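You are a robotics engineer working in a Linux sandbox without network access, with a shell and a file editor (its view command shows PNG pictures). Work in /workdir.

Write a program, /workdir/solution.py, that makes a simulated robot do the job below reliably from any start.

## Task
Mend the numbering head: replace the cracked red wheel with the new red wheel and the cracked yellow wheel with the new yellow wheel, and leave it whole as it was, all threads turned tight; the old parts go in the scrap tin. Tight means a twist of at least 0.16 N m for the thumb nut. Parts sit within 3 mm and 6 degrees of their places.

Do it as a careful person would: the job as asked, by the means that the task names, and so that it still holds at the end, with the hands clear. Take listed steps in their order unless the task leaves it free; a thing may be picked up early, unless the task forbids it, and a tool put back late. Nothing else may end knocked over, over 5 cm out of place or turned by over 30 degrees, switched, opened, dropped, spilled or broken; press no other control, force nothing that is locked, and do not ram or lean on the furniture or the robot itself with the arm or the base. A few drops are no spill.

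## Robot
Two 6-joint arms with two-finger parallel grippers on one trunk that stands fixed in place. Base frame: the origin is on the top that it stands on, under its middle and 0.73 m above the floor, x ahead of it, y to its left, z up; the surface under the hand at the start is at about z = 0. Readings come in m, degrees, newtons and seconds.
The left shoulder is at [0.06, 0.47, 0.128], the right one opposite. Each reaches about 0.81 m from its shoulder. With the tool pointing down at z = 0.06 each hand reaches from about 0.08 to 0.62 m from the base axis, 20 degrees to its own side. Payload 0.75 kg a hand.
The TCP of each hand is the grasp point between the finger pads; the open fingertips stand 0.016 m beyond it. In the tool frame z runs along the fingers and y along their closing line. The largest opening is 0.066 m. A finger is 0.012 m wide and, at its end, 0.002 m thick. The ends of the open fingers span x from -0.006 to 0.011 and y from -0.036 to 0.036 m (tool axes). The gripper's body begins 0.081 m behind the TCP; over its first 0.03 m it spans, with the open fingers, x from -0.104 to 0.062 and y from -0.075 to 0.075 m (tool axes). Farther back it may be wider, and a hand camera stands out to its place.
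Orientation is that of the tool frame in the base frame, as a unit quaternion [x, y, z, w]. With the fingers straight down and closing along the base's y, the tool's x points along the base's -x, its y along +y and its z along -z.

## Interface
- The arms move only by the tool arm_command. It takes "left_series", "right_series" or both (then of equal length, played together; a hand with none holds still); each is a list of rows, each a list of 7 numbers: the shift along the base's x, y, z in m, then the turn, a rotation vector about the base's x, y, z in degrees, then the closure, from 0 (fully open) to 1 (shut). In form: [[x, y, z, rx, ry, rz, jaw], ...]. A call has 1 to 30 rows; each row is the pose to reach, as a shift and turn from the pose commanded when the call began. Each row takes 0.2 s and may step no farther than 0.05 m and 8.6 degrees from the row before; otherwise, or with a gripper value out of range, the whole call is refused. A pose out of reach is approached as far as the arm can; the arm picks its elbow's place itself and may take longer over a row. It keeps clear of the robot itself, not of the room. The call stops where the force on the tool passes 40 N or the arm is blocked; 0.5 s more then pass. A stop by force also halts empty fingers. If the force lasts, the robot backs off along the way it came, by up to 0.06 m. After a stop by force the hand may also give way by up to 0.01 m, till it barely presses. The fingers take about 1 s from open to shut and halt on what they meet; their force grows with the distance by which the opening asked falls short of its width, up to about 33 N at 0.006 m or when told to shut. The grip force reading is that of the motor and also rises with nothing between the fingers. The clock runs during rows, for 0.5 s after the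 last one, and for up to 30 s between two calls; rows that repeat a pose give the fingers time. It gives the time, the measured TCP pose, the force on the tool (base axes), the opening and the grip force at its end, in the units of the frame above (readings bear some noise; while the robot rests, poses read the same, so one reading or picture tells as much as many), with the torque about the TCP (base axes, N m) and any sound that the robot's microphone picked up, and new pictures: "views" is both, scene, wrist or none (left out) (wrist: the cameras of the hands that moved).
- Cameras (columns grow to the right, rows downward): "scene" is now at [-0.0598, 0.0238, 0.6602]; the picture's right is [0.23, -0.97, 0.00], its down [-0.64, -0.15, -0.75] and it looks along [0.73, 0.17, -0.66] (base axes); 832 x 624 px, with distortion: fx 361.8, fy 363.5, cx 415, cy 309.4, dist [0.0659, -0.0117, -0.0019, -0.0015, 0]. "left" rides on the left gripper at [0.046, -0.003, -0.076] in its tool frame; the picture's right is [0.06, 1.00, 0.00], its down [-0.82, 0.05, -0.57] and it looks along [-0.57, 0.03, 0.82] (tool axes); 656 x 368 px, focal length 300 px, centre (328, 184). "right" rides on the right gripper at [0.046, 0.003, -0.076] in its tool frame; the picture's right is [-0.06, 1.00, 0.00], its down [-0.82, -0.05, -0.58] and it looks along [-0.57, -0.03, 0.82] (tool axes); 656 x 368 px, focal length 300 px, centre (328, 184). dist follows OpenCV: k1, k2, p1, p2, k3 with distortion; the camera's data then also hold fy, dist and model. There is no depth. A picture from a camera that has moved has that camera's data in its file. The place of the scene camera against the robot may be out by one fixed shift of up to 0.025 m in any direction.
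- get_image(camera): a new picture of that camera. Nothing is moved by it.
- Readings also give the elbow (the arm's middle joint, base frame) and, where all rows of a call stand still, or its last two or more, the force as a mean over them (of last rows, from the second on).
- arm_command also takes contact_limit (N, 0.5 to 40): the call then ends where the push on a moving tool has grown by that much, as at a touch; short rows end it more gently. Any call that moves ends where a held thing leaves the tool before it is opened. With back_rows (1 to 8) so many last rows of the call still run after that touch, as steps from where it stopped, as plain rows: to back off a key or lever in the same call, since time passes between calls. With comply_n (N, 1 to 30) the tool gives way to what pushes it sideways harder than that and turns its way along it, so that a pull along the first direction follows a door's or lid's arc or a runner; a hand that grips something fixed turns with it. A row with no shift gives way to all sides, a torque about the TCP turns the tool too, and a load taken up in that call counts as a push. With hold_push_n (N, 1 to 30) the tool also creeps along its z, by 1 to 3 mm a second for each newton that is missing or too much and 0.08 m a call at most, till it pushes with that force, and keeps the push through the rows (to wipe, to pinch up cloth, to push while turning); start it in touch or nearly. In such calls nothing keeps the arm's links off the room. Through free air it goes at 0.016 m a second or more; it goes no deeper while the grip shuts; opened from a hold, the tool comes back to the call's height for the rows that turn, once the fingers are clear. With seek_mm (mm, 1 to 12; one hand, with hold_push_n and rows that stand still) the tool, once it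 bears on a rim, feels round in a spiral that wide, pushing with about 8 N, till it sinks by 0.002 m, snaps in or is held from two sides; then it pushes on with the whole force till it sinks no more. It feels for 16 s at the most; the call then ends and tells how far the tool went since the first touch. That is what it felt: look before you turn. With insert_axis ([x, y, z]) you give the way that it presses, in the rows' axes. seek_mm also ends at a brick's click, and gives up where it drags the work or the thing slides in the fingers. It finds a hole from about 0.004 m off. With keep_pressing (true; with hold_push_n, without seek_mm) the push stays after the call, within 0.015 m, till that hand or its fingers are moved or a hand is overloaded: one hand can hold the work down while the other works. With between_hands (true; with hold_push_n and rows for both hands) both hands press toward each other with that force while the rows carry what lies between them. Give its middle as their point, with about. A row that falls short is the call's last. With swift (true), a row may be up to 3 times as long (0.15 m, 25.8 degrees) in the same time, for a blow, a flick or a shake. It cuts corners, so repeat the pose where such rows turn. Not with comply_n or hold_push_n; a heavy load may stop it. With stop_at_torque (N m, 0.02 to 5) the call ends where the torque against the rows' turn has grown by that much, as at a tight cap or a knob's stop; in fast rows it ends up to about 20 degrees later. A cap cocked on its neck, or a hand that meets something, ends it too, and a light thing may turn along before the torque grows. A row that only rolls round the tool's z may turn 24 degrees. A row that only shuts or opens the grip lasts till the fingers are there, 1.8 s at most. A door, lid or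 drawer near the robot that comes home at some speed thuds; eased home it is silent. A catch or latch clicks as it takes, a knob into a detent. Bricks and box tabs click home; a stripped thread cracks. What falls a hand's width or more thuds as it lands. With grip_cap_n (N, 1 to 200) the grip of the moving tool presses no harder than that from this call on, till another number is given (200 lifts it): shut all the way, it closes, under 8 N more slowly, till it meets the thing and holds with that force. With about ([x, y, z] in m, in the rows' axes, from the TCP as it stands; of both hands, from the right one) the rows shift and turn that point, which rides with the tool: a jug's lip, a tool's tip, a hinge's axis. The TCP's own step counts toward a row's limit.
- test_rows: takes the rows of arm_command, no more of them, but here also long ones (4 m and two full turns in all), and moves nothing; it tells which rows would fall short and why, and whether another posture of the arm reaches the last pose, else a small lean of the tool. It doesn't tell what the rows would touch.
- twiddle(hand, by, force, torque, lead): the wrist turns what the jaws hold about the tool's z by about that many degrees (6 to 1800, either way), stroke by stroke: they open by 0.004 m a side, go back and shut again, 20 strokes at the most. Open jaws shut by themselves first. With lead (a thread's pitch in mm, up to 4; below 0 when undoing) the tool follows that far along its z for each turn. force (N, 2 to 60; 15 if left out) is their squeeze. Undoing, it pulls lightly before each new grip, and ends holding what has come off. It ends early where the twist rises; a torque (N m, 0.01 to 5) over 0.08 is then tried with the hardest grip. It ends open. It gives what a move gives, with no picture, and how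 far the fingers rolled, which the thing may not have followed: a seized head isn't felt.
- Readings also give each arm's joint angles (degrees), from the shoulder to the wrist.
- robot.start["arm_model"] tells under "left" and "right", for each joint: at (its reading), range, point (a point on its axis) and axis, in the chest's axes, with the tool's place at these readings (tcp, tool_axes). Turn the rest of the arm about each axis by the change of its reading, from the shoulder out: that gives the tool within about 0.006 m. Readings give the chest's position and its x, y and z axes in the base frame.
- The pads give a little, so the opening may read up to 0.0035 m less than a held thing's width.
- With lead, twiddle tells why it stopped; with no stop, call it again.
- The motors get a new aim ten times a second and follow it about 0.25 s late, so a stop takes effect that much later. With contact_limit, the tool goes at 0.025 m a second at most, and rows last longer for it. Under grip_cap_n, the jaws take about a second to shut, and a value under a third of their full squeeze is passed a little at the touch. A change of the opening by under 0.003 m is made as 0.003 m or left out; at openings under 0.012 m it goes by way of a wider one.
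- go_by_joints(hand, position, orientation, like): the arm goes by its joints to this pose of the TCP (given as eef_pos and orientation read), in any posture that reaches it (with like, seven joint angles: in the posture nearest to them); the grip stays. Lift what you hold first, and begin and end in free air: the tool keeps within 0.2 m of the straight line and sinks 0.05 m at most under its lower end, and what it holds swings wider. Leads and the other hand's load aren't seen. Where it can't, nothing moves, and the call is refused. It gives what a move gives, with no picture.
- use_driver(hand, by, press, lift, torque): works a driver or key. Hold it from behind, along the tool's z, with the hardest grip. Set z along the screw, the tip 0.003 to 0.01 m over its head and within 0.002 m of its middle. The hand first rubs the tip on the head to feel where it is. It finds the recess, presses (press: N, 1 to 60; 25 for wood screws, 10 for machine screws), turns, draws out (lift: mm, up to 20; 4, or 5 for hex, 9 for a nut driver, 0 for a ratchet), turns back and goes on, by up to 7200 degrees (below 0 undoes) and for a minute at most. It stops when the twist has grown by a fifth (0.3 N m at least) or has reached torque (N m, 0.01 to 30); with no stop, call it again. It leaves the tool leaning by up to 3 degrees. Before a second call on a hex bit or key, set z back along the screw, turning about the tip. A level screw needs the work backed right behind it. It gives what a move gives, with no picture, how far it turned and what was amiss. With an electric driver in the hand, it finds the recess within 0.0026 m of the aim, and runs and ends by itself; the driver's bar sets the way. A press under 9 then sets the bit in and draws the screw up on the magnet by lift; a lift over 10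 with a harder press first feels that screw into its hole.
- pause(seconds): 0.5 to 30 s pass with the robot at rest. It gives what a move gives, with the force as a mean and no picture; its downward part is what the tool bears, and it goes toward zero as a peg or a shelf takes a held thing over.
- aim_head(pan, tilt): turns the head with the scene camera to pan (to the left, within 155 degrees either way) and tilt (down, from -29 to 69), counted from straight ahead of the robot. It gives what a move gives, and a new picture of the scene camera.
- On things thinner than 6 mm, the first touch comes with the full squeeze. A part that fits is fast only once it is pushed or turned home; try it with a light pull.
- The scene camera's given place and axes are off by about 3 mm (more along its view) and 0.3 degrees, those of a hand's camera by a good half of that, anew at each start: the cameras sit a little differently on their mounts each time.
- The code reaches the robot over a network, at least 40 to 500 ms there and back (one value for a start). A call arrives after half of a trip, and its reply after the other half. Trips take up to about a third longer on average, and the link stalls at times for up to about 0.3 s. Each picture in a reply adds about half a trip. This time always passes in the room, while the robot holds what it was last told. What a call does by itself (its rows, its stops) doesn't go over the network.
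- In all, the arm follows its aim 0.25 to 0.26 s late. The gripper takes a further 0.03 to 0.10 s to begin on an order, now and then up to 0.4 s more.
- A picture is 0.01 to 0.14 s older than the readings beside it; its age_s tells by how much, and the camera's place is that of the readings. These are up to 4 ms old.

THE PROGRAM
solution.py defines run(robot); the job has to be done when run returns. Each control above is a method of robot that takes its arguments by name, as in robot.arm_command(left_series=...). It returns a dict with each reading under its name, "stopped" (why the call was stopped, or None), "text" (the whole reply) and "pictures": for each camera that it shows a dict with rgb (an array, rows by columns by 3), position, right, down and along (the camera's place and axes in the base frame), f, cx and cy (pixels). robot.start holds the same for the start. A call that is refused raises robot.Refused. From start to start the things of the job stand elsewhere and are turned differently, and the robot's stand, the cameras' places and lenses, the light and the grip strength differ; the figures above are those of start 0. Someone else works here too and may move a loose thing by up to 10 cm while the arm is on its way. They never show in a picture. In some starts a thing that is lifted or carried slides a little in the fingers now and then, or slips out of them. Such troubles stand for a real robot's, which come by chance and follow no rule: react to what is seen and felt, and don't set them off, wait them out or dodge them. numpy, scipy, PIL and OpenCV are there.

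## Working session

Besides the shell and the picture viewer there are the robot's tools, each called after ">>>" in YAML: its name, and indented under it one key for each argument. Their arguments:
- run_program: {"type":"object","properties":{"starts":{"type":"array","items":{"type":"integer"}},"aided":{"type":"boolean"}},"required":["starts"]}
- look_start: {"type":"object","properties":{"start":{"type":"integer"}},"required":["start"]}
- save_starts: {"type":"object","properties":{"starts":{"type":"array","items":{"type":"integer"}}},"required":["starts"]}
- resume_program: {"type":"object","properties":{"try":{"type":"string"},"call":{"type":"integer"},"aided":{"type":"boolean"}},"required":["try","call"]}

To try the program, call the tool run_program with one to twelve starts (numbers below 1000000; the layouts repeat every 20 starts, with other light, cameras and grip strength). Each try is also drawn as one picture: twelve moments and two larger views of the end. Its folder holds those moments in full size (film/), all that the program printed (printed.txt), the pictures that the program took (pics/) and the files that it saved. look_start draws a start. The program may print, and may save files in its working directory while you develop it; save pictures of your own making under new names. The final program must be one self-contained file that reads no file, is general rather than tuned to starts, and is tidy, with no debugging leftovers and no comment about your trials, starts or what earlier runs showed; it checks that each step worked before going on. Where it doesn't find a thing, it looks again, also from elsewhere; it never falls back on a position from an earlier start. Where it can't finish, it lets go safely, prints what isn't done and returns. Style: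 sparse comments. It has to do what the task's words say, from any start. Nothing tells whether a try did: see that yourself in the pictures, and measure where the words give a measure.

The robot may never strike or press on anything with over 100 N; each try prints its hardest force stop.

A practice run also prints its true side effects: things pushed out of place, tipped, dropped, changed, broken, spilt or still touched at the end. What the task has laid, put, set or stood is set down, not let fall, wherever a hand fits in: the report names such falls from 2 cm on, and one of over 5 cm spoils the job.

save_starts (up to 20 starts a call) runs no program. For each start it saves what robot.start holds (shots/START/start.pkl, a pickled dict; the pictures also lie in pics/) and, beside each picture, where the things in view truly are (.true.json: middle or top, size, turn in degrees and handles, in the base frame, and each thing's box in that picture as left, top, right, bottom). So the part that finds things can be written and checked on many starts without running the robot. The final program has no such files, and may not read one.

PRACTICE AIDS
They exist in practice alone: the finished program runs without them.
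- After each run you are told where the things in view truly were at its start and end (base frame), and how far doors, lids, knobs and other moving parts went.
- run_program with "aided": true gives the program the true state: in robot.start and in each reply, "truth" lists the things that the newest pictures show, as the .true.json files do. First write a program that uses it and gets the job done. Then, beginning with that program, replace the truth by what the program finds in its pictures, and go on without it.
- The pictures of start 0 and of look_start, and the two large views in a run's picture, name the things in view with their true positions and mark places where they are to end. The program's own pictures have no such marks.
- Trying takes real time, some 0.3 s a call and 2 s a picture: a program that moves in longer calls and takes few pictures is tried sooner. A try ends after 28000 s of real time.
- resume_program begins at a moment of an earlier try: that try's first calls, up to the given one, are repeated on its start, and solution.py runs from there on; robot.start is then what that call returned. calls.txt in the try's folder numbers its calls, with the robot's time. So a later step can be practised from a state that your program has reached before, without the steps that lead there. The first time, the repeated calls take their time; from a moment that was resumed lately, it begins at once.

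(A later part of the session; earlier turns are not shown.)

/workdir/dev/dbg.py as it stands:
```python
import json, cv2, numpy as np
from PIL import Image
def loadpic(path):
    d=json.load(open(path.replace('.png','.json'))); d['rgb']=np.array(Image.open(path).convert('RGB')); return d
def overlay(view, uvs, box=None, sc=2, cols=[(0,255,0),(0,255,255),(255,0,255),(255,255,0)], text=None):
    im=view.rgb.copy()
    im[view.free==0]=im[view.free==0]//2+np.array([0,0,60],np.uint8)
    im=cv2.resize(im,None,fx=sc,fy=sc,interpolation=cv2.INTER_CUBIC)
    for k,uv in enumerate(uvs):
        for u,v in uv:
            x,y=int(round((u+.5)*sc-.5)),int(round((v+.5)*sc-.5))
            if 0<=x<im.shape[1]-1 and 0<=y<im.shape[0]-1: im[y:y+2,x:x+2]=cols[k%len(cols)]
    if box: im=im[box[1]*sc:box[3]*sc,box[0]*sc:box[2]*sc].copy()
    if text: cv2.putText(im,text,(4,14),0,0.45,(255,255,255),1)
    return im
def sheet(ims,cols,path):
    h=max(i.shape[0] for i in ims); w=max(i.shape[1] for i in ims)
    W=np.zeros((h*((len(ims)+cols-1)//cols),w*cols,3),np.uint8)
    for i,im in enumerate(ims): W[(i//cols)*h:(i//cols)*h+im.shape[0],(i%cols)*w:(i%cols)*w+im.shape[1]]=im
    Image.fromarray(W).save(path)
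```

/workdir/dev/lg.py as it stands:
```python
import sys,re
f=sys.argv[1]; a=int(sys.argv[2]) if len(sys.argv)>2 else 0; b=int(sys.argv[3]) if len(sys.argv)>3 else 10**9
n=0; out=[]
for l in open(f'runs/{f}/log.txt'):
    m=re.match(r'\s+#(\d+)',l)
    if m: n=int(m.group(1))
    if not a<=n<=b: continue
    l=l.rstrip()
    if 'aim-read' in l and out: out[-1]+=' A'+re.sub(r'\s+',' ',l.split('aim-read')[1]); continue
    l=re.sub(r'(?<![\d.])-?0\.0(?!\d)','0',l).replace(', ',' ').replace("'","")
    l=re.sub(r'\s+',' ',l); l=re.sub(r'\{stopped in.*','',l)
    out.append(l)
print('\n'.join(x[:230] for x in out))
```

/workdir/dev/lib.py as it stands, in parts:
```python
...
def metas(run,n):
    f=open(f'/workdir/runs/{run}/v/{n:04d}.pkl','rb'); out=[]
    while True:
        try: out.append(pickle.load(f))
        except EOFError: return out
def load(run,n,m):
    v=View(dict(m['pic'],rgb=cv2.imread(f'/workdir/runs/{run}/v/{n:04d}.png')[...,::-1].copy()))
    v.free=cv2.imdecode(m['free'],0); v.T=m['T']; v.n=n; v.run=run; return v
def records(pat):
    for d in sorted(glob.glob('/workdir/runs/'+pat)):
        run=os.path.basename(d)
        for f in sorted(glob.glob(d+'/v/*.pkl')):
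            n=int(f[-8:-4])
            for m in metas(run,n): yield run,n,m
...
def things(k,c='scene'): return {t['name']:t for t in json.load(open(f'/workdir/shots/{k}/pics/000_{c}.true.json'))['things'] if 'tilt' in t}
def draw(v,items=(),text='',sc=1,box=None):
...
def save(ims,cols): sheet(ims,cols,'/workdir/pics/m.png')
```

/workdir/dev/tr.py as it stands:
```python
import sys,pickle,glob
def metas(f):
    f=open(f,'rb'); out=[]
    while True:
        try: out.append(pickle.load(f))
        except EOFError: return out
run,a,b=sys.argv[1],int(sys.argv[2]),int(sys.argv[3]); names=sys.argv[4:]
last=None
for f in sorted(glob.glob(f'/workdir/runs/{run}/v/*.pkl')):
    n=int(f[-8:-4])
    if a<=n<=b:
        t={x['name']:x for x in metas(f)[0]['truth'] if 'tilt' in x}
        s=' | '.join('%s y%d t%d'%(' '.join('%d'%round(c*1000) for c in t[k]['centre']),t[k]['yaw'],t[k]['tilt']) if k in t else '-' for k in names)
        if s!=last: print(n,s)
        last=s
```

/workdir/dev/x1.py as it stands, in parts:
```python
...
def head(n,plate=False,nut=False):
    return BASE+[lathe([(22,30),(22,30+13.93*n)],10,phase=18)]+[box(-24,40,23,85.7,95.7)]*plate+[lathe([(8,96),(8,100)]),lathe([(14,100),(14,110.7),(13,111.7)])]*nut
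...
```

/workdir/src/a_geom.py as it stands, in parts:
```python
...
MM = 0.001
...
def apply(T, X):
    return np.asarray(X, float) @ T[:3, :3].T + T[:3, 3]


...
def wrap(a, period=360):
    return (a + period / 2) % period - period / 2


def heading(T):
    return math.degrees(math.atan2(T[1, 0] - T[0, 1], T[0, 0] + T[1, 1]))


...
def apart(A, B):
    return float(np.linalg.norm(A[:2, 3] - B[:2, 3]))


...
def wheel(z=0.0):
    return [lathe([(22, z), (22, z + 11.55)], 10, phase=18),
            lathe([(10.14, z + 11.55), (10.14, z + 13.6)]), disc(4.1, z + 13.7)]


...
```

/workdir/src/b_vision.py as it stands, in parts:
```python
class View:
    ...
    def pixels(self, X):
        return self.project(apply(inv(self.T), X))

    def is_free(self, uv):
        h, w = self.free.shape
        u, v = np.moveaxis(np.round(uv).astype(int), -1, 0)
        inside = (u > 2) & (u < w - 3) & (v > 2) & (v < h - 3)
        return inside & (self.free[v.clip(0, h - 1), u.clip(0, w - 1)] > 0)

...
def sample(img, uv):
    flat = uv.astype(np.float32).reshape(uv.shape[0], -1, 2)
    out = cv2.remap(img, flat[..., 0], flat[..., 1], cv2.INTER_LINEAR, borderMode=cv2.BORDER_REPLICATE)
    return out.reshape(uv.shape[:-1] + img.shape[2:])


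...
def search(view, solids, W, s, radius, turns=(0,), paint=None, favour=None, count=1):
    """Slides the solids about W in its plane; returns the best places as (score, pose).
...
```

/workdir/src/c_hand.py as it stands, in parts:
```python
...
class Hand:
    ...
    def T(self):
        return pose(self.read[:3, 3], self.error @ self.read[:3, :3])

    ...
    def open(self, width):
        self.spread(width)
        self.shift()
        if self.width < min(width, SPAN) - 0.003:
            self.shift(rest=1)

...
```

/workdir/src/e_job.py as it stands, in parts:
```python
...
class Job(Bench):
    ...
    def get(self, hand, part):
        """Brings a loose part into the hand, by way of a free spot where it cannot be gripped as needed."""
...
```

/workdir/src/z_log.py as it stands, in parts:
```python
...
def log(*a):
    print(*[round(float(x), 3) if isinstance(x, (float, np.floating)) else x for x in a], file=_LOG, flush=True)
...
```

```bash
cd /workdir && python dev/vs.py 1 2 - 016_start0 371 374 615 619; python dev/lg.py 016_start0 218 243 | cut -c1-170;  python dev/lg.py 016_start0 612 636 | cut -c1-170
```

```text
 #218 275 L (1r [0 0 0 0 0 0]) > p [456.5 208.3 32.9] z [1.2 -0.2] y89.7 F [-0.6 0.7 0.6] T0.02 w55.2/0 A [ 0.8 -0.8 -0.2] [ 1.1 -0.09 0.12]
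 #219 276 L (2r [0 0 48.0 0 0 0]) > p [454.1 209.7 70.5] z [0.1 0.4] y89.7 F [-0.8 -0.3 -1.6] T-0.04 w55.2/0 A [ 3.2 -2.2 10.2] [ 0.45 -1.22 0.1 ]
===== take off the cracked red wheel
== grasp cracked red wheel left 162
 #220 277 L (4r [0 0 114.6 0 0 0]) > p [459.0 205.9 185.5] z [0.4 0.2] y89.8 F [-0.2 0.6 -1.5] T-0.01 w58.2/0 A [-1.7 1.6 9.77] [ 0.62 -0.9 -0.06]
 #221 279 L (6r [-110.5 -184.1 -8.4 -0.3 -0.9 -21.4]) > p [347.7 20.5 186.0] z [1.8 -1.3] y67.9 F [-2.3 4.3 -1.6] T-0.03 w58.2/0 A [-0.93 2.9 0.84] [ 1.07 -0.49 0.54]
 see 222 head q0.79 [347.7 21.3 12.4 -0.1 0 -93.9]
 head [347.3 21.4 12.4 0 0 -93.9] skew [-0.42 1.35 -0. ]
 see 222 cracked red wheel q0.79 [347.3 21.1 56.0 -0.2 -0.3 -94.1]
 on shaft cracked red wheel 45.766 -0.141 0.242
 #223 281 L (3r [-0.3 0.7 -57.0 0.3 0.6 0]) > p [347.4 20.7 120.9] z [1.1 -0.2] y67.8 F [2.8 -4.6 0.8] T-0.02 w58.2/0 A [-0.94 3.42 8.98] [ 0.33 -0.57 0.61]
 see 224 head q0.78 [348.1 21.5 11.9 0.1 0 -93.9]
 head [348.4 21.6 11.9 0 0 -93.9] skew [-0.34 1.32 0. ]
 see 224 cracked red wheel q0.73 [348.2 21.1 55.9 -0.3 -0.1 -93.3]
 on shaft cracked red wheel 46.023 0.652 0.485
 #225 282 L (2r [0.8 0.7 -25.7 -0.6 0.1 0.8]) > p [347.1 21.4 96.4] z [1.1 -0.9] y68.2 F [2.3 -3.6 -0.5] T-0.03 w58.2/0 A [0.17 3.45 7.8 ] [ 0.46 -0.52 0.99]
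 see 226 head q0.74 [348.6 21.8 11.7 0 0.2 -93.8]
 head [348.5 22.1 11.7 0 0 -93.8] skew [-0.3 1.44 0. ]
 see 226 cracked red wheel q0.69 [348.4 21.6 55.2 -0.3 -0.1 -93.3]
 on shaft cracked red wheel 45.657 0.543 0.414
 #227 283 L (1r [1.2 0.6 -19.2 -0.1 0 0.4]) > p [347.7 21.7 81.4] z [1.3 -1.5] y68.6 F [2.2 -1.9 -0.4] T-0.05 w58.2/0 A [0.79 3.7 3.64] [ 0.9 -0.26 1.09]
 #228 284 L (1r [0.7 0.3 -4.9 0.4 0.2 0.1]) > p [348.7 23.4 79.7] z [1.2 -1.3] y69.0 F [0.7 1.5 0.1] T-0.06 w58.2/0 A [0.5 2.3 0.44] [ 1.08 -0.17 0.81]
 #229 285 L (1r [-0.1 -1.1 -3.3 0.2 0.1 -0.2]) > p [348.9 23.3 79.7] z [1.2 -1.3] y69.1 F [-0.2 1.1 1.3] T-0.01 w58.2/0 A [ 0.16 1.25 -2.85] [ 1.29 -0.07 0.44]
 #230 286 L (1r [-0.3 -1.1 -5.3 0.2 0.1 -0.3]) > p [349.8 21.7 77.6] z [1.3 -1.7] y69.1 F [-0.2 -1.2 1.4] T0.02 w58.2/0 A [-1.05 1.79 -6.05] [1.95 0.19 0.1 ]
 #231 287 L (1r [-1.1 0.3 -1.4 0.6 0.2 -0.3]) > p [348.3 24.0 71.1] z [0.6 -0.5] y69.1 F [-2.2 1.8 -1.0] T0.01 w58.2/0 A [-0.63 -0.21 -0.91] [ 1.33 -0.26 -0.19]
 #232 289 L (2r [0 0 0 0 0 0]) > p [349.4 24.2 70.8] z [0.6 -0.4] y68.7 F [-1.3 2.5 -0.4] T-0.02 w39.1/26 {grip_cap_n: 28} A [-1.73 -0.41 -0.61] [ 1.24 -0.33 0.22]
 taken [-2.4 0 -15.5 0.4 0 -162.0]
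 #233 290 L (1r [0 0 8.0 0 0 0]) > p [349.4 24.5 71.4] z [0.4 -0.2] y68.8 F [0.5 -1.2 -2.7] T0.05 w39.1/26 A [-1.73 -0.71 6.79] [ 1.05 -0.46 0.06]
 #234 290 L (1r [0 -0.1 8.0 0 0 0]) > p [349.4 24.6 78.9] z [0.3 -0.1] y68.8 F [0.2 0.6 -2.2] T-0.02 w39.1/26 A [-1.73 -0.91 7.29] [ 0.86 -0.59 0.05]
 #235 291 L (1r [0 -0.1 14.0 0 0 0]) > p [349.5 24.6 89.3] z [0.1 0.2] y68.8 F [-0.5 0.1 -2.8] T-0.01 w39.1/26 A [-1.83 -1.04 10.89] [ 0.58 -0.78 0.05]
 #236 292 L (1r [0 -0.1 14.0 0 0 0]) > p [349.6 24.0 103.1] z [-0.1 0.5] y68.8 F [-0.2 1.4 -0.9] T0.01 w39.1/26 A [-1.96 -0.58 11.09] [ 0.29 -0.97 0.05]
 #237 293 L (1r [-0.1 0.1 14.0 0 0 0]) > p [349.7 24.1 114.4] z [-0.1 0.6] y68.8 F [0.7 -0.6 -2.6] T-0.01 w39.1/26 A [-2.13 -0.61 13.79] [ 0.2 -1.04 0.05]
 #238 294 L (1r [-0.1 0 14.0 0 0 0]) > p [349.6 23.9 129.4] z [-0.1 0.6] y68.8 F [-1.4 1.0 -1.7] T0.02 w39.1/26 A [-2.13 -0.38 12.79] [ 0.2 -1.04 0.05]
 #239 295 L (1r [-0.1 0.1 14.0 0 0 0]) > p [350.0 23.3 148.7] z [0.2 0.1] y68.8 F [-0.5 2.1 -0.7] T-0.01 w39.1/26 A [-2.59 0.32 7.49] [ 0.67 -0.72 0.05]
== put aside cracked red wheel
 #240 296 L (2r [0 0 36.0 0 0 0]) > p [350.5 22.3 190.5] z [0.6 -0.4] y68.8 F [-3.2 3.4 -2.4] T-0.02 w39.1/26 A [-3.09 1.32 1.65] [ 1.24 -0.33 0.06]
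 #241 298 L (6r [-187.1 -73.8 -13.8 -0.7 -0.4 6.2]) > p [161.8 -50.1 178.3] z [1.5 -0.8] y74.6 F [-1.3 5.5 -2.3] T-0.04 w39.1/26 A [-1.46 -0.07 0.02] [0.98 0.22 0.43]
 held [-2.4 0 -17.5 0.4 0 -162.0] loose q0.77 [-2.3 -0.1 -17.5 0.2 0.4 -162.0]
 see 242 held cracked red wheel q0.78 [161.4 -52.2 160.8 -0.8 -0.2 -87.4]
 bare 242 0 0.847
 #243 300 L (3r [88.6 -24.7 -1.6 -8.6 -1.9 0.3]) > p [251.8 -75.2 175.5] z [3.5 -9.0] y75.9 F [0.2 2.2 -0.8] T0.07 w39.1/26 A [-2.89 0.34 1.18] [ 0.65 0.32 -0.48]
 #612 941 L (2r [0 0 0 0 0 0]) > p [459.4 93.0 31.3] z [1.0 -0.9] y-47.0 F [-0.1 0.3 0.5] T0.02 w39.1/27 {grip_cap_n: 28} A [-3.87 -1.36 -5.74] [ 0.88 1.51 -0.57]
 taken [0.4 0 -19.1 -0.2 0 -18.0]
== bring red wheel
 #613 943 L (6r [0 0 155.0 -1.7 -1.8 0]) > p [459.2 91.0 181.0] z [2.0 -1.7] y-47.0 F [-3.1 3.4 -1.6] T-0.05 w39.1/26 A [-3.67 0.64 -0.43] [-0.01 0.69 -0.58]
 #614 945 L (6r [-197.3 -93.6 -2.7 1.6 0.3 -28.3]) > p [262.0 -5.1 170.9] z [0.6 -0.5] y-75.5 F [1.3 -2.1 -0.9] T0.08 w39.1/25 A [-3.79 3.14 6.98] [-0.04 0.19 -0.43]
 held [0.3 -0.1 -21.4 -0.1 0 -18.7] loose q0.75 [-0.2 -0.1 -20.7 4.9 0.3 -17.8]
 see 615 held red wheel q0.75 [261.9 -4.6 150.2 1.5 -5.6 -93.3]
 see 615 head q0.75 [347.5 22.0 12.0 0.1 -0.2 -93.6]
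 #616 946 L (3r [86.6 26.5 7.4 -5.6 -1.5 -0.1]) > p [347.1 24.9 175.7] z [1.7 -5.5] y-75.3 F [-0.1 -0.2 -0.6] T0.01 w39.1/25 A [-2.28 -0.39 9.59] [-0.57 -0.32 -0.66]
 #617 947 L (1r [1.3 -3.0 -19.5 -0.4 -0.6 -0.2]) > p [350.6 20.7 161.3] z [2.5 -6.5] y-75.3 F [3.1 -4.2 -0.3] T0.05 w39.1/26 A [-4.5 0.81 4.52] [ 0.12 -0.13 -0.78]
 #618 948 L (1r [-1.7 0.6 -5.8 0.5 0.1 -0.1]) > p [350.4 21.2 155.9] z [2.5 -6.4] y-75.2 F [1.0 -2.4 0.7] T0.02 w39.1/25 A [-5.99 0.89 4.14] [ 0.5 -0.07 -1.08]
 held [1.8 0.1 -22.9 0 0 -18.3] loose q0.72 [-0.1 -0.2 -20.7 4.4 0.6 -18.6]
 see 619 held red wheel q0.72 [350.8 19.4 135.2 0.1 1.0 -93.8]
 #620 949 L (1r [-1.5 0.1 -13.3 0.9 -0.1 0.4]) > p [347.7 21.7 142.0] z [2.6 -5.6] y-75.6 F [2.1 -4.0 -0.3] T-0.02 w39.1/26 A [-4.83 0.48 4.78] [ 0.61 0.06 -0.28]
 #621 950 L (1r [0.8 -0.3 -0.1 0.2 0.1 0.7]) > p [346.5 23.1 141.7] z [2.2 -5.2] y-75.1 F [-0.9 1.2 -1.0] T-0.02 w39.1/26 A [-2.88 -1.25 5.02] [ 0.4 -0.25 -0.01]
 #622 951 L (1r [1.8 -1.5 0 -0.1 -0.3 0.3]) > p [347.7 22.8 142.6] z [2.7 -5.4] y-74.6 F [-1.2 1.5 -2.0] T-0.04 w39.1/26 A [-2.31 -2.47 4.12] [ 0.46 -0.1 -0.19]
 #623 952 L (1r [0.5 -0.9 -4.0 0 0.1 -0.1]) > p [348.4 21.2 143.1] z [2.7 -5.7] y-74.6 F [-1.9 2.4 0.1] T0.00 w39.1/26 A [-2.48 -1.77 -0.38] [ 0.8 -0. -0.24]
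 rel [0.2 -0.1 109.1 -0.3 -0.2 0.1] level 114.326 seat 44.0
 #624 953 L (1r [0.1 0.1 -4.0 0.2 0.1 -0.1]) > p [349.7 21.6 140.2] z [2.9 -5.4] y-74.5 F [-1.3 4.2 -2.4] T-0.02 w39.1/26 A [-3.66 -2.1 -1.48] [ 0.7 0.28 -0.38]
 rel [-0.3 1.2 106.2 -0.1 -0.4 0.2] level 111.282 seat 44.0
 #625 954 L (1r [-0.7 -0.2 -4.0 0 0.2 -0.1]) > p [350.5 19.4 140.4] z [3.2 -5.9] y-74.6 F [0.3 -0.1 0.9] T-0.05 w39.1/26 A [-5.13 -0.07 -5.68] [ 1.28 0.77 -0.41]
 rel [2.0 2.3 106.4 -0.6 -0.7 0.1] level 111.51 seat 44.0
 #626 954 L (1r [-1.1 1.1 -4.0 0.3 0.3 -0.1]) > p [349.7 19.2 137.4] z [3.1 -5.8] y-74.5 F [-0.2 -0.2 0.5] T0.03 w39.1/26 A [-5.48 1.27 -6.68] [ 1.45 0.92 -0.63]
 rel [2.2 1.4 103.4 -0.4 -0.5 0.3] level 108.36 seat 44.0
 #627 955 L (1r [-0.7 1.3 -4.0 0.2 0.2 -0.1]) > p [349.1 19.6 135.5] z [3.0 -5.7] y-74.5 F [1.2 -0.8 8.2] T0.03 w39.1/26 A [-5.55 2.14 -8.78] [ 1.61 1.07 -0.69]
 rel [1.8 0.8 101.5 -0.4 -0.4 0.2] level 106.366 seat 44.0
 #628 965 L (4r [0 0 0 0 0 0]) > p [350.3 21.7 124.9] z [2.0 -4.9] y-75.1 F [-0.5 0.9 6.7] T0.03 w39.1/25 {hold_push_n: 6 seek_mm: 3} stopped in row 4 (left hand): it san
 #629 966 L (1r [0 0 -4.0 -0.2 -0.3 0.2]) > p [350.3 21.7 124.9] z [2.1 -4.9] y-75.1 F [-0.8 -0.1 5.9] T0.01 w39.1/25 A [ 0. 0. -4.] [-0.16 -0.17 0.2 ]
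 rel [-0.6 1.5 90.9 0.4 0.5 -0.4] level 95.232 seat 44.0
 #630 967 L (1r [0 0 -4.0 -0.2 -0.2 0.2]) > p [350.2 21.9 124.9] z [2.3 -5.2] y-75.0 F [-0.6 2.1 8.9] T-0.06 w39.1/26 A [ 0.1 -0.2 -8. ] [-0.06 -0.18 0.24]
 rel [-0.7 1.5 90.9 0.1 0.2 -0.2] level 95.24 seat 44.0
 #631 979 L (4r [0 0 0 0 0 0]) > p [350.2 22.1 74.4] z [2.9 -6.1] y-74.8 F [-2.6 3.2 4.2] T0.00 w39.1/26 {hold_push_n: 6 seek_mm: 3} {the left tool went since the first t
 #632 980 L (1r [0 0 -2.0 0.4 0.2 0]) > p [350.3 22.0 74.3] z [3.0 -6.0] y-74.5 F [-3.8 4.1 11.2] T-0.07 w39.1/26 A [ 0. -0.3 40.6] [ 1.18 0.67 -0.19]
 rel [-0.5 1.9 40.3 -0.7 -0.5 0.2] level 42.248 seat 44.0
 #633 981 L (1r [0 0 0 0 0 0]) > p [351.1 21.7 68.6] z [3.1 -5.8] y-74.5 F [-1.4 1.8 2.5] T0.00 w58.2/0 A [-0.8 0. 46.3] [ 0.92 0.72 -0.26]
 #634 982 L (2r [0 0 43.0 0 0 0]) > p [350.1 22.8 93.8] z [2.0 -4.3] y-74.7 F [1.0 0.5 -1.3] T0.02 w58.2/0 A [ 0.2 -1.1 64.1] [-0.58 -0.29 0. ]
 #635 983 L (1r [0 0 17.8 0 0 0]) > p [350.8 22.0 111.0] z [2.0 -4.2] y-74.7 F [0.6 -1.0 -1.1] T-0.03 w58.2/0 A [-0.5 -0.3 64.7] [-0.65 -0.38 0. ]
 see 636 head q0.71 [350.3 20.2 12.0 0.4 0.1 -93.5]
 head [350.9 20.3 12.0 0 0 -93.5] skew [ 0.2 1.42 -0. ]
 see 636 red wheel q0.71 [351.1 20.6 54.6 -0.4 0 -92.0]
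 on shaft red wheel 44.7 1.547 0.413
TRUTH [(red wheel [0.353 0.024 0.06] -94.0 0) (service block [0.352 0.024 0.063] -95.0 0)]
===== put on the blue wheel
```

View /workdir/pics/m.png

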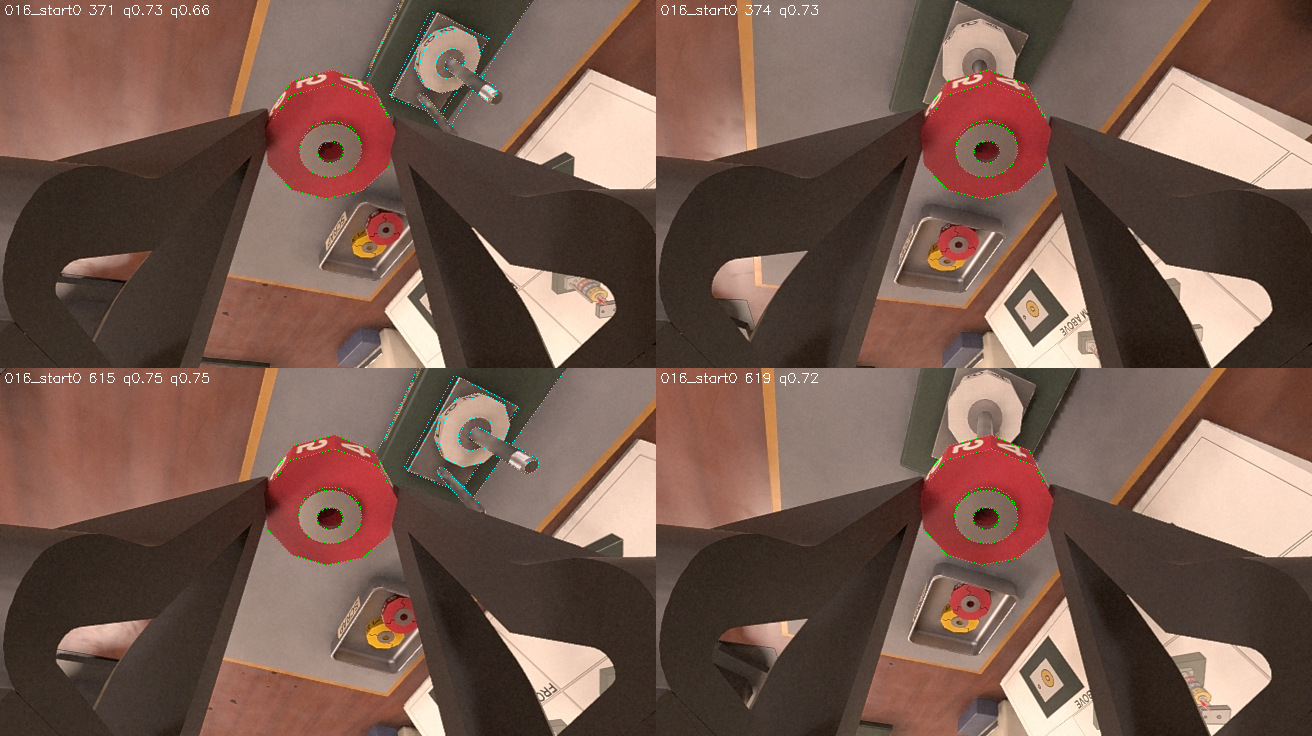

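```bash
cd /workdir && python dev/lg.py 016_start0 172 193 | grep -v "^ #" | cut -c1-200; python dev/tr.py 016_start0 0 200 "scrap tin"; grep -E "see [0-9]+ tin" runs/016_start0/log.txt; cat > dev/sk.py <<'E'
import sys,re,glob,os
for d in sorted(glob.glob(f'/workdir/runs/{sys.argv[1]}_start*')):
    out=[]; lv=None
    for l in open(d+'/log.txt'):
        if l.startswith('== bring'): out.append('| '+l.split()[2][:3])
        m=re.search(r'rel .* level ([\d.]+)',l)
        if m: lv=float(m.group(1))
        if 'seek_mm' in l: out.append('%.0f'%lv)
    print(os.path.basename(d),' '.join(out))
E
python dev/sk.py 016; python dev/sk.py 015
```

```text
 see 174 cracked yellow wheel q0.82 [251.7 -120.7 9.9 0.3 -0.4 -75.7]
 crack 0.053
 taken [0.8 0 -19.8 0.2 0 -54.0]
== scrap cracked yellow wheel
 held [0.2 -0.2 -18.7 0.1 0 -53.4] loose q0.78 [0.2 -0.3 -18.7 -0.6 0.7 -53.9]
 see 180 held cracked yellow wheel q0.76 [297.2 -147.0 158.2 0.2 -0.1 -149.1]
 see 180 tin q0.81 [387.7 -172.8 12.9 0.5 -0.2 88.8]
 tin score 0.638
 held [-0.1 -0.2 -18.1 0.1 0.1 -53.4] loose q0.79 [0.1 -0.5 -18.4 -0.7 1.5 -54.2]
 see 184 held cracked yellow wheel q0.79 [388.0 -196.4 63.8 0 -0.2 -144.5]
 see 184 tin q0.75 [387.7 -172.8 16.7 -1.4 0.2 88.5]
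 down -0.255 [388.6 -193.3 15.7 -0.2 -0.2 -144.5]
 places cracked yellow wheel [(0.9 [388.6 -194.5]) (0.06 [377.5 -167.6]) (0.05 [409.9 -175.4]) (0.05 [361.8 -181.0])]
 see 191 cracked yellow wheel q0.79 [388.3 -194.8 15.0 -0.4 -0.2 -134.4]
 see 191 tin q0.75 [387.3 -184.0 17.8 -2.0 0.2 88.3]
 tin score 0.705
TRUTH [(cracked yellow wheel [0.388 -0.193 0.022] -149.0 0) (scrap tin [0.387 -0.185 0.022] -95.0 0)]
===== take off the blue wheel
== grasp blue wheel left 162
 see 194 head q0.78 [347.9 21.1 12.6 -0.1 0.1 -93.6]
 head [347.6 21.4 12.6 0 0 -93.6] skew [-0.44 1.45 -0. ]
 see 194 blue wheel q0.79 [347.4 21.2 68.5 0 -0.1 -93.4]
 on shaft blue wheel 58.581 0.28 0.266
3 -
8 386 -185 22 y-95 t0
16 -
19 386 -185 22 y-95 t0
46 387 -185 22 y-95 t0
99 -
108 387 -185 22 y-95 t0
122 -
131 387 -185 22 y-95 t0
  see 16 tin q0.74 [383.9, -189.2, 12.2, 0.1, 0.0, 85.1]
  see 180 tin q0.81 [387.7, -172.8, 12.9, 0.5, -0.2, 88.8]
  see 184 tin q0.75 [387.7, -172.8, 16.7, -1.4, 0.2, 88.5]
  see 191 tin q0.75 [387.3, -184.0, 17.8, -2.0, 0.2, 88.3]
  see 262 tin q0.77 [387.8, -182.1, 13.5, 1.1, -0.2, 88.7]
  see 266 tin q0.68 [388.9, -183.3, 14.4, 0.1, -0.2, 88.7]
  see 302 tin q0.74 [387.9, -180.8, 11.7, 0.7, -1.2, 90.2]
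  see 306 tin q0.59 [388.6, -182.2, 13.6, 0.5, 1.7, 89.2]
  see 342 tin q0.75 [387.6, -181.5, 12.9, 0.8, -0.2, 89.5]
  see 345 tin q0.67 [388.8, -183.3, 15.5, 0.7, -0.4, 88.9]
  see 353 tin q0.70 [390.0, -185.5, 15.7, -1.7, -1.2, 88.5]
016_start0 | red 106 106 105 102 76 | red 107 105 105 100 97 | red 107 106 106 104 77 | red 106 106 105 97 87 | red 106 95 | blu 96 | yel 97 | end 107 96 | thu 107
016_start10 | red 96 | blu 97 | yel 96 | end | thu
016_start11 | red | red 95 | blu 96 | yel 97 | end | thu 105
016_start12 | red 96 84 | blu 96 | yel 107 97 | end 106 95 | thu 107
016_start13 
016_start14 | red 96 | blu | yel 76 76 76 76 75
016_start15 
016_start16 | red 107 | blu 96 | yel 96 | end | thu
016_start17 | red | blu 83 | yel 112 106 101 | end 114 104 | thu | thu | thu
016_start18 
016_start19 
016_start9 | red 108 97 | blu 95 | yel 98 | end 95 | thu
015_start0 
015_start1 | red 96 96 96 | red 95 | blu 95 | yel 105 | end | thu
015_start3 | red | blu 97 | yel 96 | end 94 | thu
015_start4 | red 95 | blu 96 96 | yel 107 96 96 | end | thu
015_start5 | red 97 | blu 96 | yel | yel 97 | end | thu 107
015_start6 | red 98 | blu 96 96 | yel 96 | end | thu | thu
015_start7 | red 107 96 | blu 107 | yel 95 95 95 | yel 106 96 | end | thu 106
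015_start8 | red 97 | blu 96 | yel 96 | end 106 95 | thu
```

```bash
cd /workdir && python dev/vs.py 1 2 - 016_start0 180 184 262 191
```

```text
(no output)
```

View /workdir/pics/m.png

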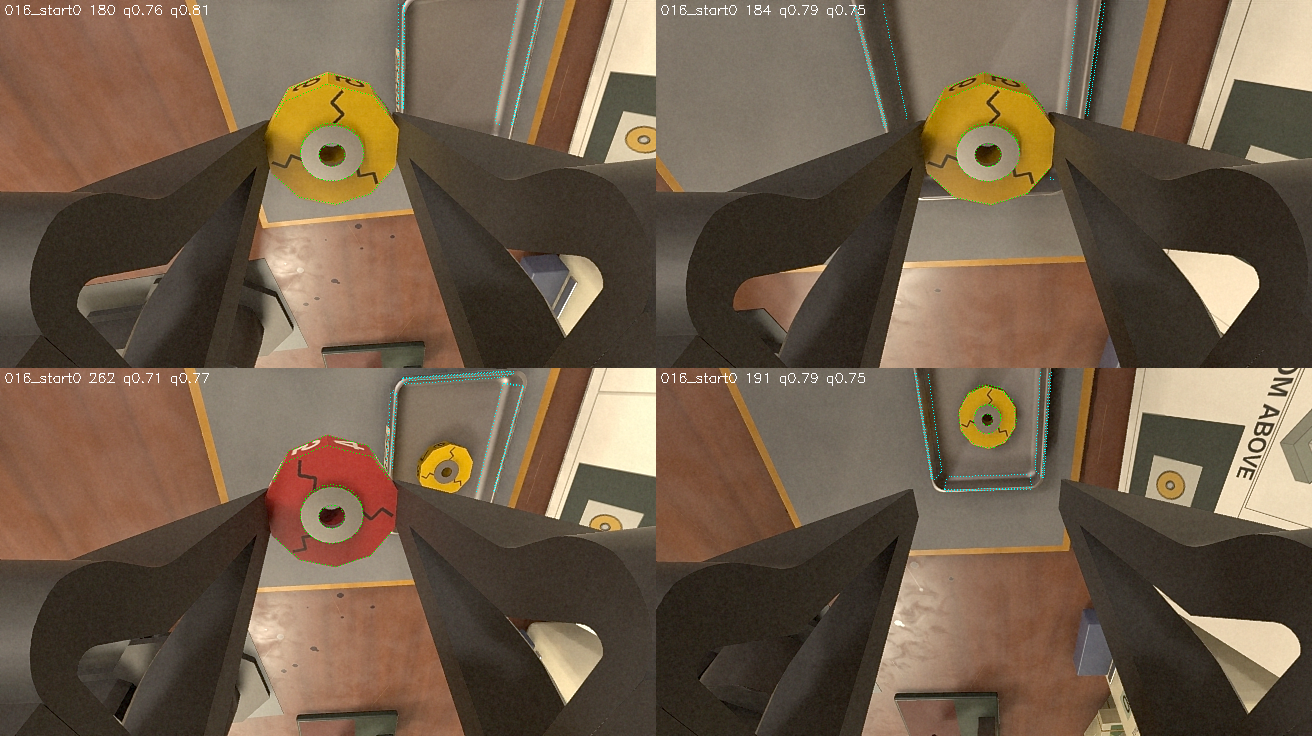

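```bash
cd /workdir && ls shots | sort -n | tr '\n' ' '; python - <<'E'
exec(open('dev/lib.py').read())
for k in sorted(map(int,os.listdir('shots'))):
    t=things(k)
    print(k,' | '.join('%s %d %d y%d t%d'%(n[:7],t[n]['centre'][0]*1000,t[n]['centre'][1]*1000,t[n]['yaw'],t[n]['tilt']) if n in t else n[:7]+' -' for n in ('service block','red wheel','yellow wheel','scrap tin')))
E
```

```text
0 1 2 3 4 5 6 7 8 9 10 11 12 13 14 15 16 17 18 19 20 21 22 23 24 25 26 27 28 29 30 31 32 33 34 35 36 37 38 39 0 service 350 26 y-95 t0 | red whe 379 148 y-86 t0 | yellow  493 319 y40 t0 | scrap t 386 -185 y-95 t0
1 service 341 149 y-87 t0 | red whe 378 260 y-123 t0 | yellow  333 478 y148 t0 | scrap t 401 -50 y-87 t0
2 service 325 67 y-85 t0 | red whe 299 217 y-121 t0 | yellow  304 402 y-169 t35 | scrap t -
3 service 325 -16 y-97 t0 | red whe 346 96 y-132 t0 | yellow  410 283 y18 t0 | scrap t 354 -223 y-97 t0
4 service 362 107 y-97 t0 | red whe 476 186 y-60 t0 | yellow  450 390 y134 t0 | scrap t 391 -94 y-97 t0
5 service 322 88 y-85 t0 | red whe 388 194 y175 t0 | yellow  244 368 y71 t0 | scrap t -
6 service - | red whe 366 329 y49 t0 | yellow  358 442 y65 t0 | scrap t -
7 service 353 197 y-91 t0 | red whe 398 333 y-65 t0 | yellow  327 508 y-42 t0 | scrap t 400 1 y-91 t0
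8 service - | red whe 424 326 y-106 t0 | yellow  438 455 y58 t0 | scrap t -
9 service 321 125 y-87 t0 | red whe 270 317 y49 t0 | yellow  373 459 y-100 t0 | scrap t 384 -71 y-87 t0
10 service 307 72 y-87 t0 | red whe 327 188 y-106 t0 | yellow  345 400 y-107 t0 | scrap t -
11 service 333 77 y-94 t0 | red whe 445 157 y-36 t0 | yellow  473 354 y32 t0 | scrap t 370 -127 y-94 t0
12 service 336 127 y-92 t0 | red whe 364 254 y-92 t0 | yellow  368 460 y-14 t26 | scrap t 382 -71 y-92 t0
13 service 317 157 y-88 t0 | red whe 393 311 y-150 t0 | yellow  357 490 y141 t26 | scrap t 376 -35 y-88 t0
14 service 310 87 y-86 t0 | red whe 300 263 y-105 t0 | yellow  360 373 y104 t0 | scrap t -
15 service - | red whe 373 278 y26 t0 | yellow  437 427 y-167 t0 | scrap t -
16 service 357 169 y-97 t0 | red whe 378 329 y-177 t0 | yellow  395 430 y136 t0 | scrap t 387 -43 y-97 t0
17 service 322 69 y-88 t0 | red whe 389 271 y78 t0 | yellow  363 341 y-10 t0 | scrap t -
18 service 305 15 y-87 t0 | red whe 378 200 y35 t0 | yellow  396 330 y26 t0 | scrap t -
19 service 354 112 y-92 t0 | red whe 477 204 y4 t0 | yellow  402 431 y-72 t0 | scrap t 403 -91 y-92 t0
20 service 350 26 y-95 t0 | red whe 379 148 y-86 t0 | yellow  493 319 y40 t0 | scrap t 386 -185 y-95 t0
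21 service 341 149 y-87 t0 | red whe 378 260 y-123 t0 | yellow  333 478 y148 t0 | scrap t -
22 service 325 67 y-85 t0 | red whe 299 217 y-121 t0 | yellow  304 402 y-169 t35 | scrap t -
23 service 325 -16 y-97 t0 | red whe 346 96 y-132 t0 | yellow  410 283 y18 t0 | scrap t 354 -223 y-97 t0
24 service 362 107 y-97 t0 | red whe 476 186 y-60 t0 | yellow  450 390 y134 t0 | scrap t 391 -94 y-97 t0
25 service 322 88 y-85 t0 | red whe 388 194 y175 t0 | yellow  244 368 y71 t0 | scrap t -
26 service 354 194 y-91 t0 | red whe 365 329 y49 t0 | yellow  358 442 y65 t0 | scrap t 406 -6 y-91 t0
27 service - | red whe 398 333 y-65 t0 | yellow  328 508 y-42 t0 | scrap t -
28 service 319 208 y-92 t0 | red whe 424 326 y-106 t0 | yellow  438 455 y58 t0 | scrap t -
29 service 321 125 y-87 t0 | red whe 270 317 y49 t0 | yellow  373 459 y-100 t0 | scrap t 384 -71 y-87 t0
30 service - | red whe 327 188 y-106 t0 | yellow  345 400 y-107 t0 | scrap t -
31 service 333 77 y-94 t0 | red whe 445 157 y-36 t0 | yellow  473 355 y32 t0 | scrap t 370 -127 y-94 t0
32 service 336 127 y-92 t0 | red whe 364 254 y-92 t0 | yellow  368 460 y-14 t26 | scrap t 382 -71 y-92 t0
33 service 317 157 y-88 t0 | red whe 393 311 y-150 t0 | yellow  357 490 y141 t26 | scrap t 376 -35 y-88 t0
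34 service 310 87 y-86 t0 | red whe 300 263 y-105 t0 | yellow  360 373 y104 t0 | scrap t -
35 service 317 171 y-89 t0 | red whe 374 277 y26 t0 | yellow  437 426 y-167 t0 | scrap t 371 -28 y-89 t0
36 service - | red whe 377 329 y-177 t0 | yellow  394 430 y136 t0 | scrap t -
37 service 322 69 y-88 t0 | red whe 389 271 y78 t0 | yellow  363 341 y-10 t0 | scrap t -
38 service 305 15 y-87 t0 | red whe 378 200 y35 t0 | yellow  396 330 y26 t0 | scrap t -
39 service 354 112 y-92 t0 | red whe 477 204 y4 t0 | yellow  402 431 y-72 t0 | scrap t 403 -91 y-92 t0
```

```bash
cd /workdir && python dev/vs.py 3 3 230,0,430,170 016_start14 399 420 438 ; python dev/lg.py 016_start14 396 440 | grep -v "^ #" | cut -c1-150;  python dev/tr.py 016_start14 380 440 "yellow wheel" "blue wheel" "service block"
```

```text
 rel [-0.3 0.5 68.1 0 0 -0.1] level 70.654 seat 72.0
 see 400 head q0.70 [311.0 92.8 7.1 0.8 0.1 -88.4]
 head [312.7 92.9 7.1 0 0 -88.4] skew [ 1.52 -2.03 -0.01]
 see 400 yellow wheel q0.69 [312.7 93.2 76.5 -0.1 0.1 -80.3]
 on shaft yellow wheel 71.979 8.146 0.303
TRUTH [(yellow wheel [0.31 0.087 0.082] -85.0 0) (service block [0.31 0.087 0.058] -86.0 0)]
TROUBLE the yellow wheel does not sit right
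 see 405 head q0.69 [312.3 93.9 9.1 0.4 -0.1 -88.6]
 head [313.6 93.6 9.1 0 0 -88.6] skew [ 1.81 -2.38 -0.01]
 see 405 yellow wheel q0.66 [313.0 93.7 78.5 -0.2 0.1 -67.7]
 on shaft yellow wheel 72.01 -15.091 0.629
== grasp yellow wheel left 18
 see 408 head q0.69 [314.4 94.3 7.4 -0.6 -0.5 -88.8]
 head [313.0 93.1 7.4 0 0 -88.8] skew [ 1.3 -2.45 0. ]
 see 408 yellow wheel q0.67 [313.2 93.5 77.3 0 0.2 -101.4]
 on shaft yellow wheel 72.467 -12.591 0.419
 see 410 head q0.74 [312.7 92.3 7.6 -0.1 0.5 -88.5]
 head [312.5 93.4 7.6 0 0 -88.5] skew [ 1.45 -2.15 -0.01]
 see 410 yellow wheel q0.72 [312.8 93.9 78.3 -0.1 0 -98.8]
 on shaft yellow wheel 73.388 -10.312 0.567
 see 412 head q0.70 [312.7 92.4 7.5 -0.2 0.9 -88.5]
 head [312.4 94.0 7.5 0 0 -88.5] skew [ 1.68 -1.57 -0.02]
 see 412 yellow wheel q0.66 [312.7 94.0 78.1 -0.1 -0.1 -95.6]
 on shaft yellow wheel 73.295 -7.121 0.281
 taken [-0.1 0 -19.3 0.1 0 -18.0]
 rel [0.3 -0.5 70.9 0.1 -0.1 -4.3] level 73.606 seat 72.0
 rel [0.5 -0.2 70.8 -0.1 -0.2 -2.0] level 73.502 seat 72.0
 see 421 head q0.68 [312.1 93.6 7.0 0.3 -0.5 -88.5]
 head [312.8 92.4 7.0 0 0 -88.5] skew [ 1.66 -2.01 -0.01]
 see 421 yellow wheel q0.69 [312.9 92.6 77.4 -0.3 0.3 -81.9]
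 on shaft yellow wheel 73.017 6.599 0.268
TRUTH [(yellow wheel [0.31 0.087 0.082] -81.0 0) (service block [0.31 0.087 0.058] -86.0 0)]
TROUBLE the yellow wheel does not sit right
 see 426 head q0.68 [312.1 93.5 9.5 0.4 -0.1 -88.8]
 head [313.2 93.2 9.5 0 0 -88.8] skew [ 1.91 -2.3 -0.01]
 see 426 yellow wheel q0.63 [312.0 93.5 82.0 -0.2 0 -71.1]
 on shaft yellow wheel 75.231 17.785 1.246
== grasp yellow wheel left 18
 see 428 head q0.70 [313.8 93.3 8.6 -0.7 0.3 -88.5]
 head [312.0 94.1 8.6 0 0 -88.5] skew [ 1.59 -1.84 -0.01]
 see 428 yellow wheel q0.68 [312.2 93.7 79.6 -0.1 0.1 -69.9]
 on shaft yellow wheel 73.677 -17.422 0.431
 see 431 head q0.70 [312.3 92.5 6.5 0.1 0.5 -88.4]
 head [312.5 93.5 6.5 0 0 -88.4] skew [ 1.84 -1.57 -0.02]
 see 431 yellow wheel q0.68 [312.4 93.3 77.1 0 -0.3 -109.5]
 on shaft yellow wheel 73.217 14.875 0.18
 taken [0.8 0 -17.4 -0.4 0 -18.0]
 rel [0.1 -0.1 70.6 0 -0.2 7.9] level 73.217 seat 72.0
 rel [0.2 -0.1 70.5 0 -0.2 3.8] level 73.114 seat 72.0
 see 439 head q0.70 [312.5 93.9 7.3 0.1 -0.5 -88.4]
 head [312.6 92.9 7.3 0 0 -88.4] skew [ 1.68 -1.89 -0.01]
 see 439 yellow wheel q0.69 [312.4 93.0 77.0 0 -0.1 -77.9]
 on shaft yellow wheel 72.238 10.529 0.234
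TRUTH [(yellow wheel [0.31 0.086 0.082] -91.0 0) (service block [0.31 0.087 0.058] -86.0 0)]
TROUBLE the yellow wheel does not sit right
381 227 57 155 y-87 t1 | 310 87 69 y-87 t0 | 310 87 58 y-86 t0
384 310 86 141 y-86 t1 | 310 87 69 y-87 t0 | 310 87 58 y-86 t0
400 310 87 82 y-85 t0 | 310 87 69 y-87 t0 | 310 87 58 y-86 t0
421 310 87 82 y-81 t0 | 310 87 69 y-84 t0 | 310 87 58 y-86 t0
439 310 86 82 y-91 t0 | 310 86 69 y-91 t0 | 310 87 58 y-86 t0[ WARN:0@0.019] global loadsave.cpp:275 findDecoder imread_('/workdir/runs/016_start14/v/0399.png'): can't open/read file: check file path/integrity
Traceback (most recent call last):
  File "/workdir/dev/vs.py", line 26, in <module>
    if a.isdigit(): ims.append(draw(run,int(a),box,sc))
                               ~~~~^^^^^^^^^^^^^^^^^^^
  File "/workdir/dev/vs.py", line 10, in draw
    im=cv2.imread(f'/workdir/runs/{run}/v/{n:04d}.png')[...,::-1]
       ~~~~~~~~~~~~~~~~~~~~~~~~~~~~~~~~~~~~~~~~~~~~~~~~^^^^^^^^^^
TypeError: 'NoneType' object is not subscriptable
```

View /workdir/pics/m.png

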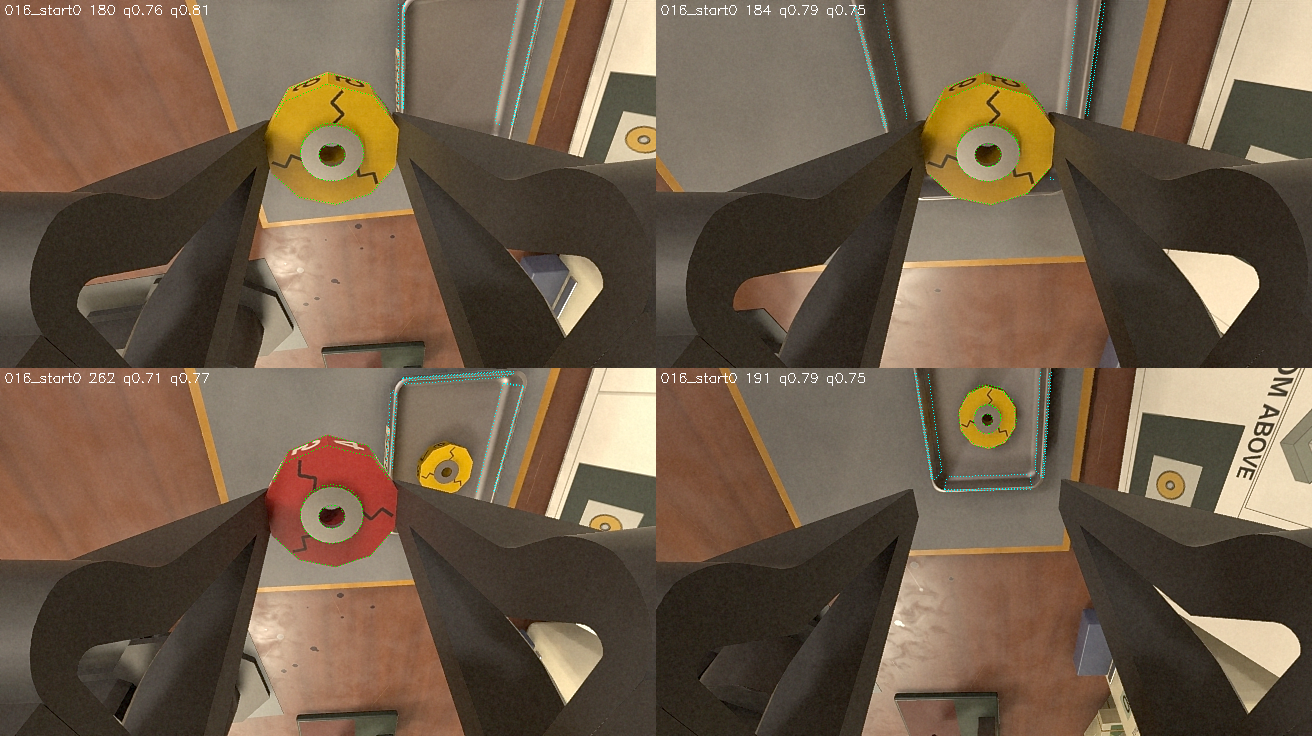

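```bash
cd /workdir && python - <<'E'
exec(open('dev/lib.py').read())
ims=[]
for n in (400,412,439):
    m=metas('016_start14',n)[-1]; v=load('016_start14',n,m)
    c=v.pixels(m['W'][:3,3]); 
    ims.append(draw(v,[(wheel(),m['W'],m['s'])],str(n),3,[c[0]-70,max(c[1]-70,0),c[0]+70,max(c[1]-70,0)+140]))
save(ims,3)
E
```

```text
(no output)
```

View /workdir/pics/m.png

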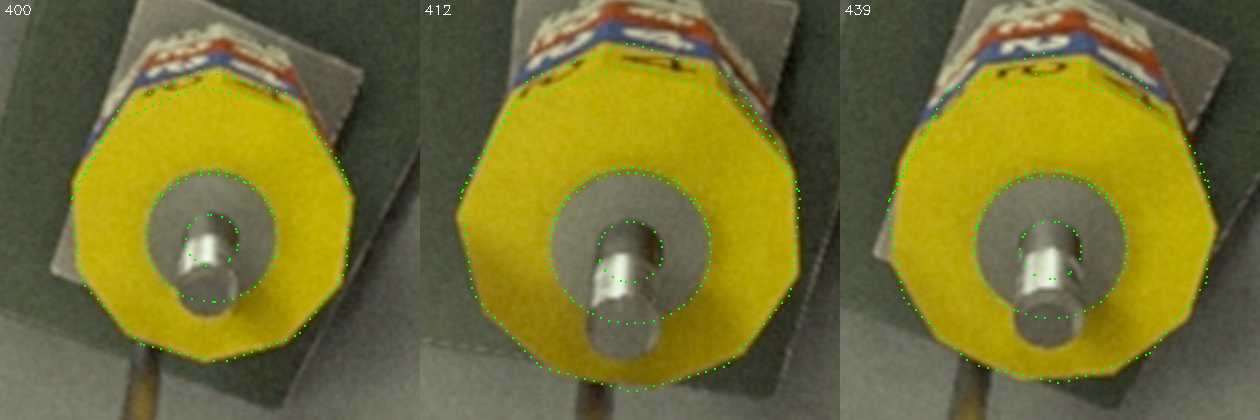

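```bash
cd /workdir && cat > dev/yaw.py <<'E'
exec(open('dev/lib.py').read())
def squared(view, W, s):
    x, y = np.mgrid[-25:25:0.25, -25:25:0.25]
    uv = view.pixels(apply(W, np.dstack([x, y, 0 * x + 11.55]) * MM * s))
    gx, gy = np.gradient(cv2.GaussianBlur(sample(view.tone, uv), (0, 0), 2), axis=(0, 1))
    g = ((gx + 1j * gy) ** 2).sum(2)
    radial = np.real(g * np.conj(x + 1j * y) ** 2) > 0.6 * np.abs(g) * (x * x + y * y)
    rim = (np.abs(np.hypot(x, y) - 21.2) < 1.6) & view.is_free(uv) & radial
    weight = np.sqrt(np.abs(g[rim]))
    total = (weight * np.exp(5j * np.angle(g[rim]))).sum() / (weight.sum() + 1e-9)
    return np.degrees(np.angle(total)) / 10, abs(total)
rows=[]; head=None
for run,n,m in records('01[56]_start*'):
    if m.get('name')=='head': head=(run,n,m)
    if 'wheel' in m.get('name','') and 'held' not in m['name'] and head and head[:2]==(run,n) and apart(m['W'],head[2]['W'])<0.01 and m['truth']:
        t={x['name']:x for x in m['truth'] if 'tilt' in x}
        if m['name'] not in t or 'service block' not in t: continue
        if np.hypot(*(np.array(t[m['name']]['centre'])-t['service block']['centre'])[:2])>0.004: continue
        v=load(run,n,m); a,c=squared(v,m['W'],m['s'])
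        tr=wrap(t[m['name']]['yaw']-t['service block']['yaw'],36); f=wrap(heading(m['W'])-heading(head[2]['W']),36)
        rows.append((run,n,m['name'],wrap(f-tr,36),wrap(f+a-tr,36),c,np.linalg.norm(v.T[:3,3]-m['W'][:3,3])))
A=np.array([r[3:] for r in rows]); print(len(A),'fit',A[:,0].mean(),A[:,0].std(),'facet',A[:,1].mean(),A[:,1].std(),'coh',np.percentile(A[:,2],[0,5,50]))
for r in rows:
    if abs(r[3])>3 or abs(r[4])>2: print(r[:3],np.round(r[3:],2))
E
python dev/yaw.py
```

```text
206 fit 0.23013732384073193 2.8074761084732014 facet -0.010813203830163456 0.5380955317513939 coh [0.35 0.5  0.6 ]
('016_start14', 400, 'yellow wheel') [ 7.15 -0.32  0.66  0.15]
('016_start14', 405, 'yellow wheel') [-16.09   0.23   0.67   0.18]
('016_start14', 408, 'yellow wheel') [-13.59  -0.08   0.64   0.18]
('016_start14', 410, 'yellow wheel') [-11.31  -0.5    0.64   0.15]
('016_start14', 412, 'yellow wheel') [-8.12 -0.34  0.56  0.12]
('016_start14', 426, 'yellow wheel') [12.79  0.52  0.65  0.17]
('016_start14', 428, 'yellow wheel') [13.58  0.17  0.67  0.18]
('016_start14', 431, 'yellow wheel') [9.87 0.28 0.59 0.13]
('016_start14', 439, 'yellow wheel') [15.53 -0.73  0.58  0.13]
('016_start17', 399, 'blue wheel') [11.52  0.31  0.35  0.13]
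```

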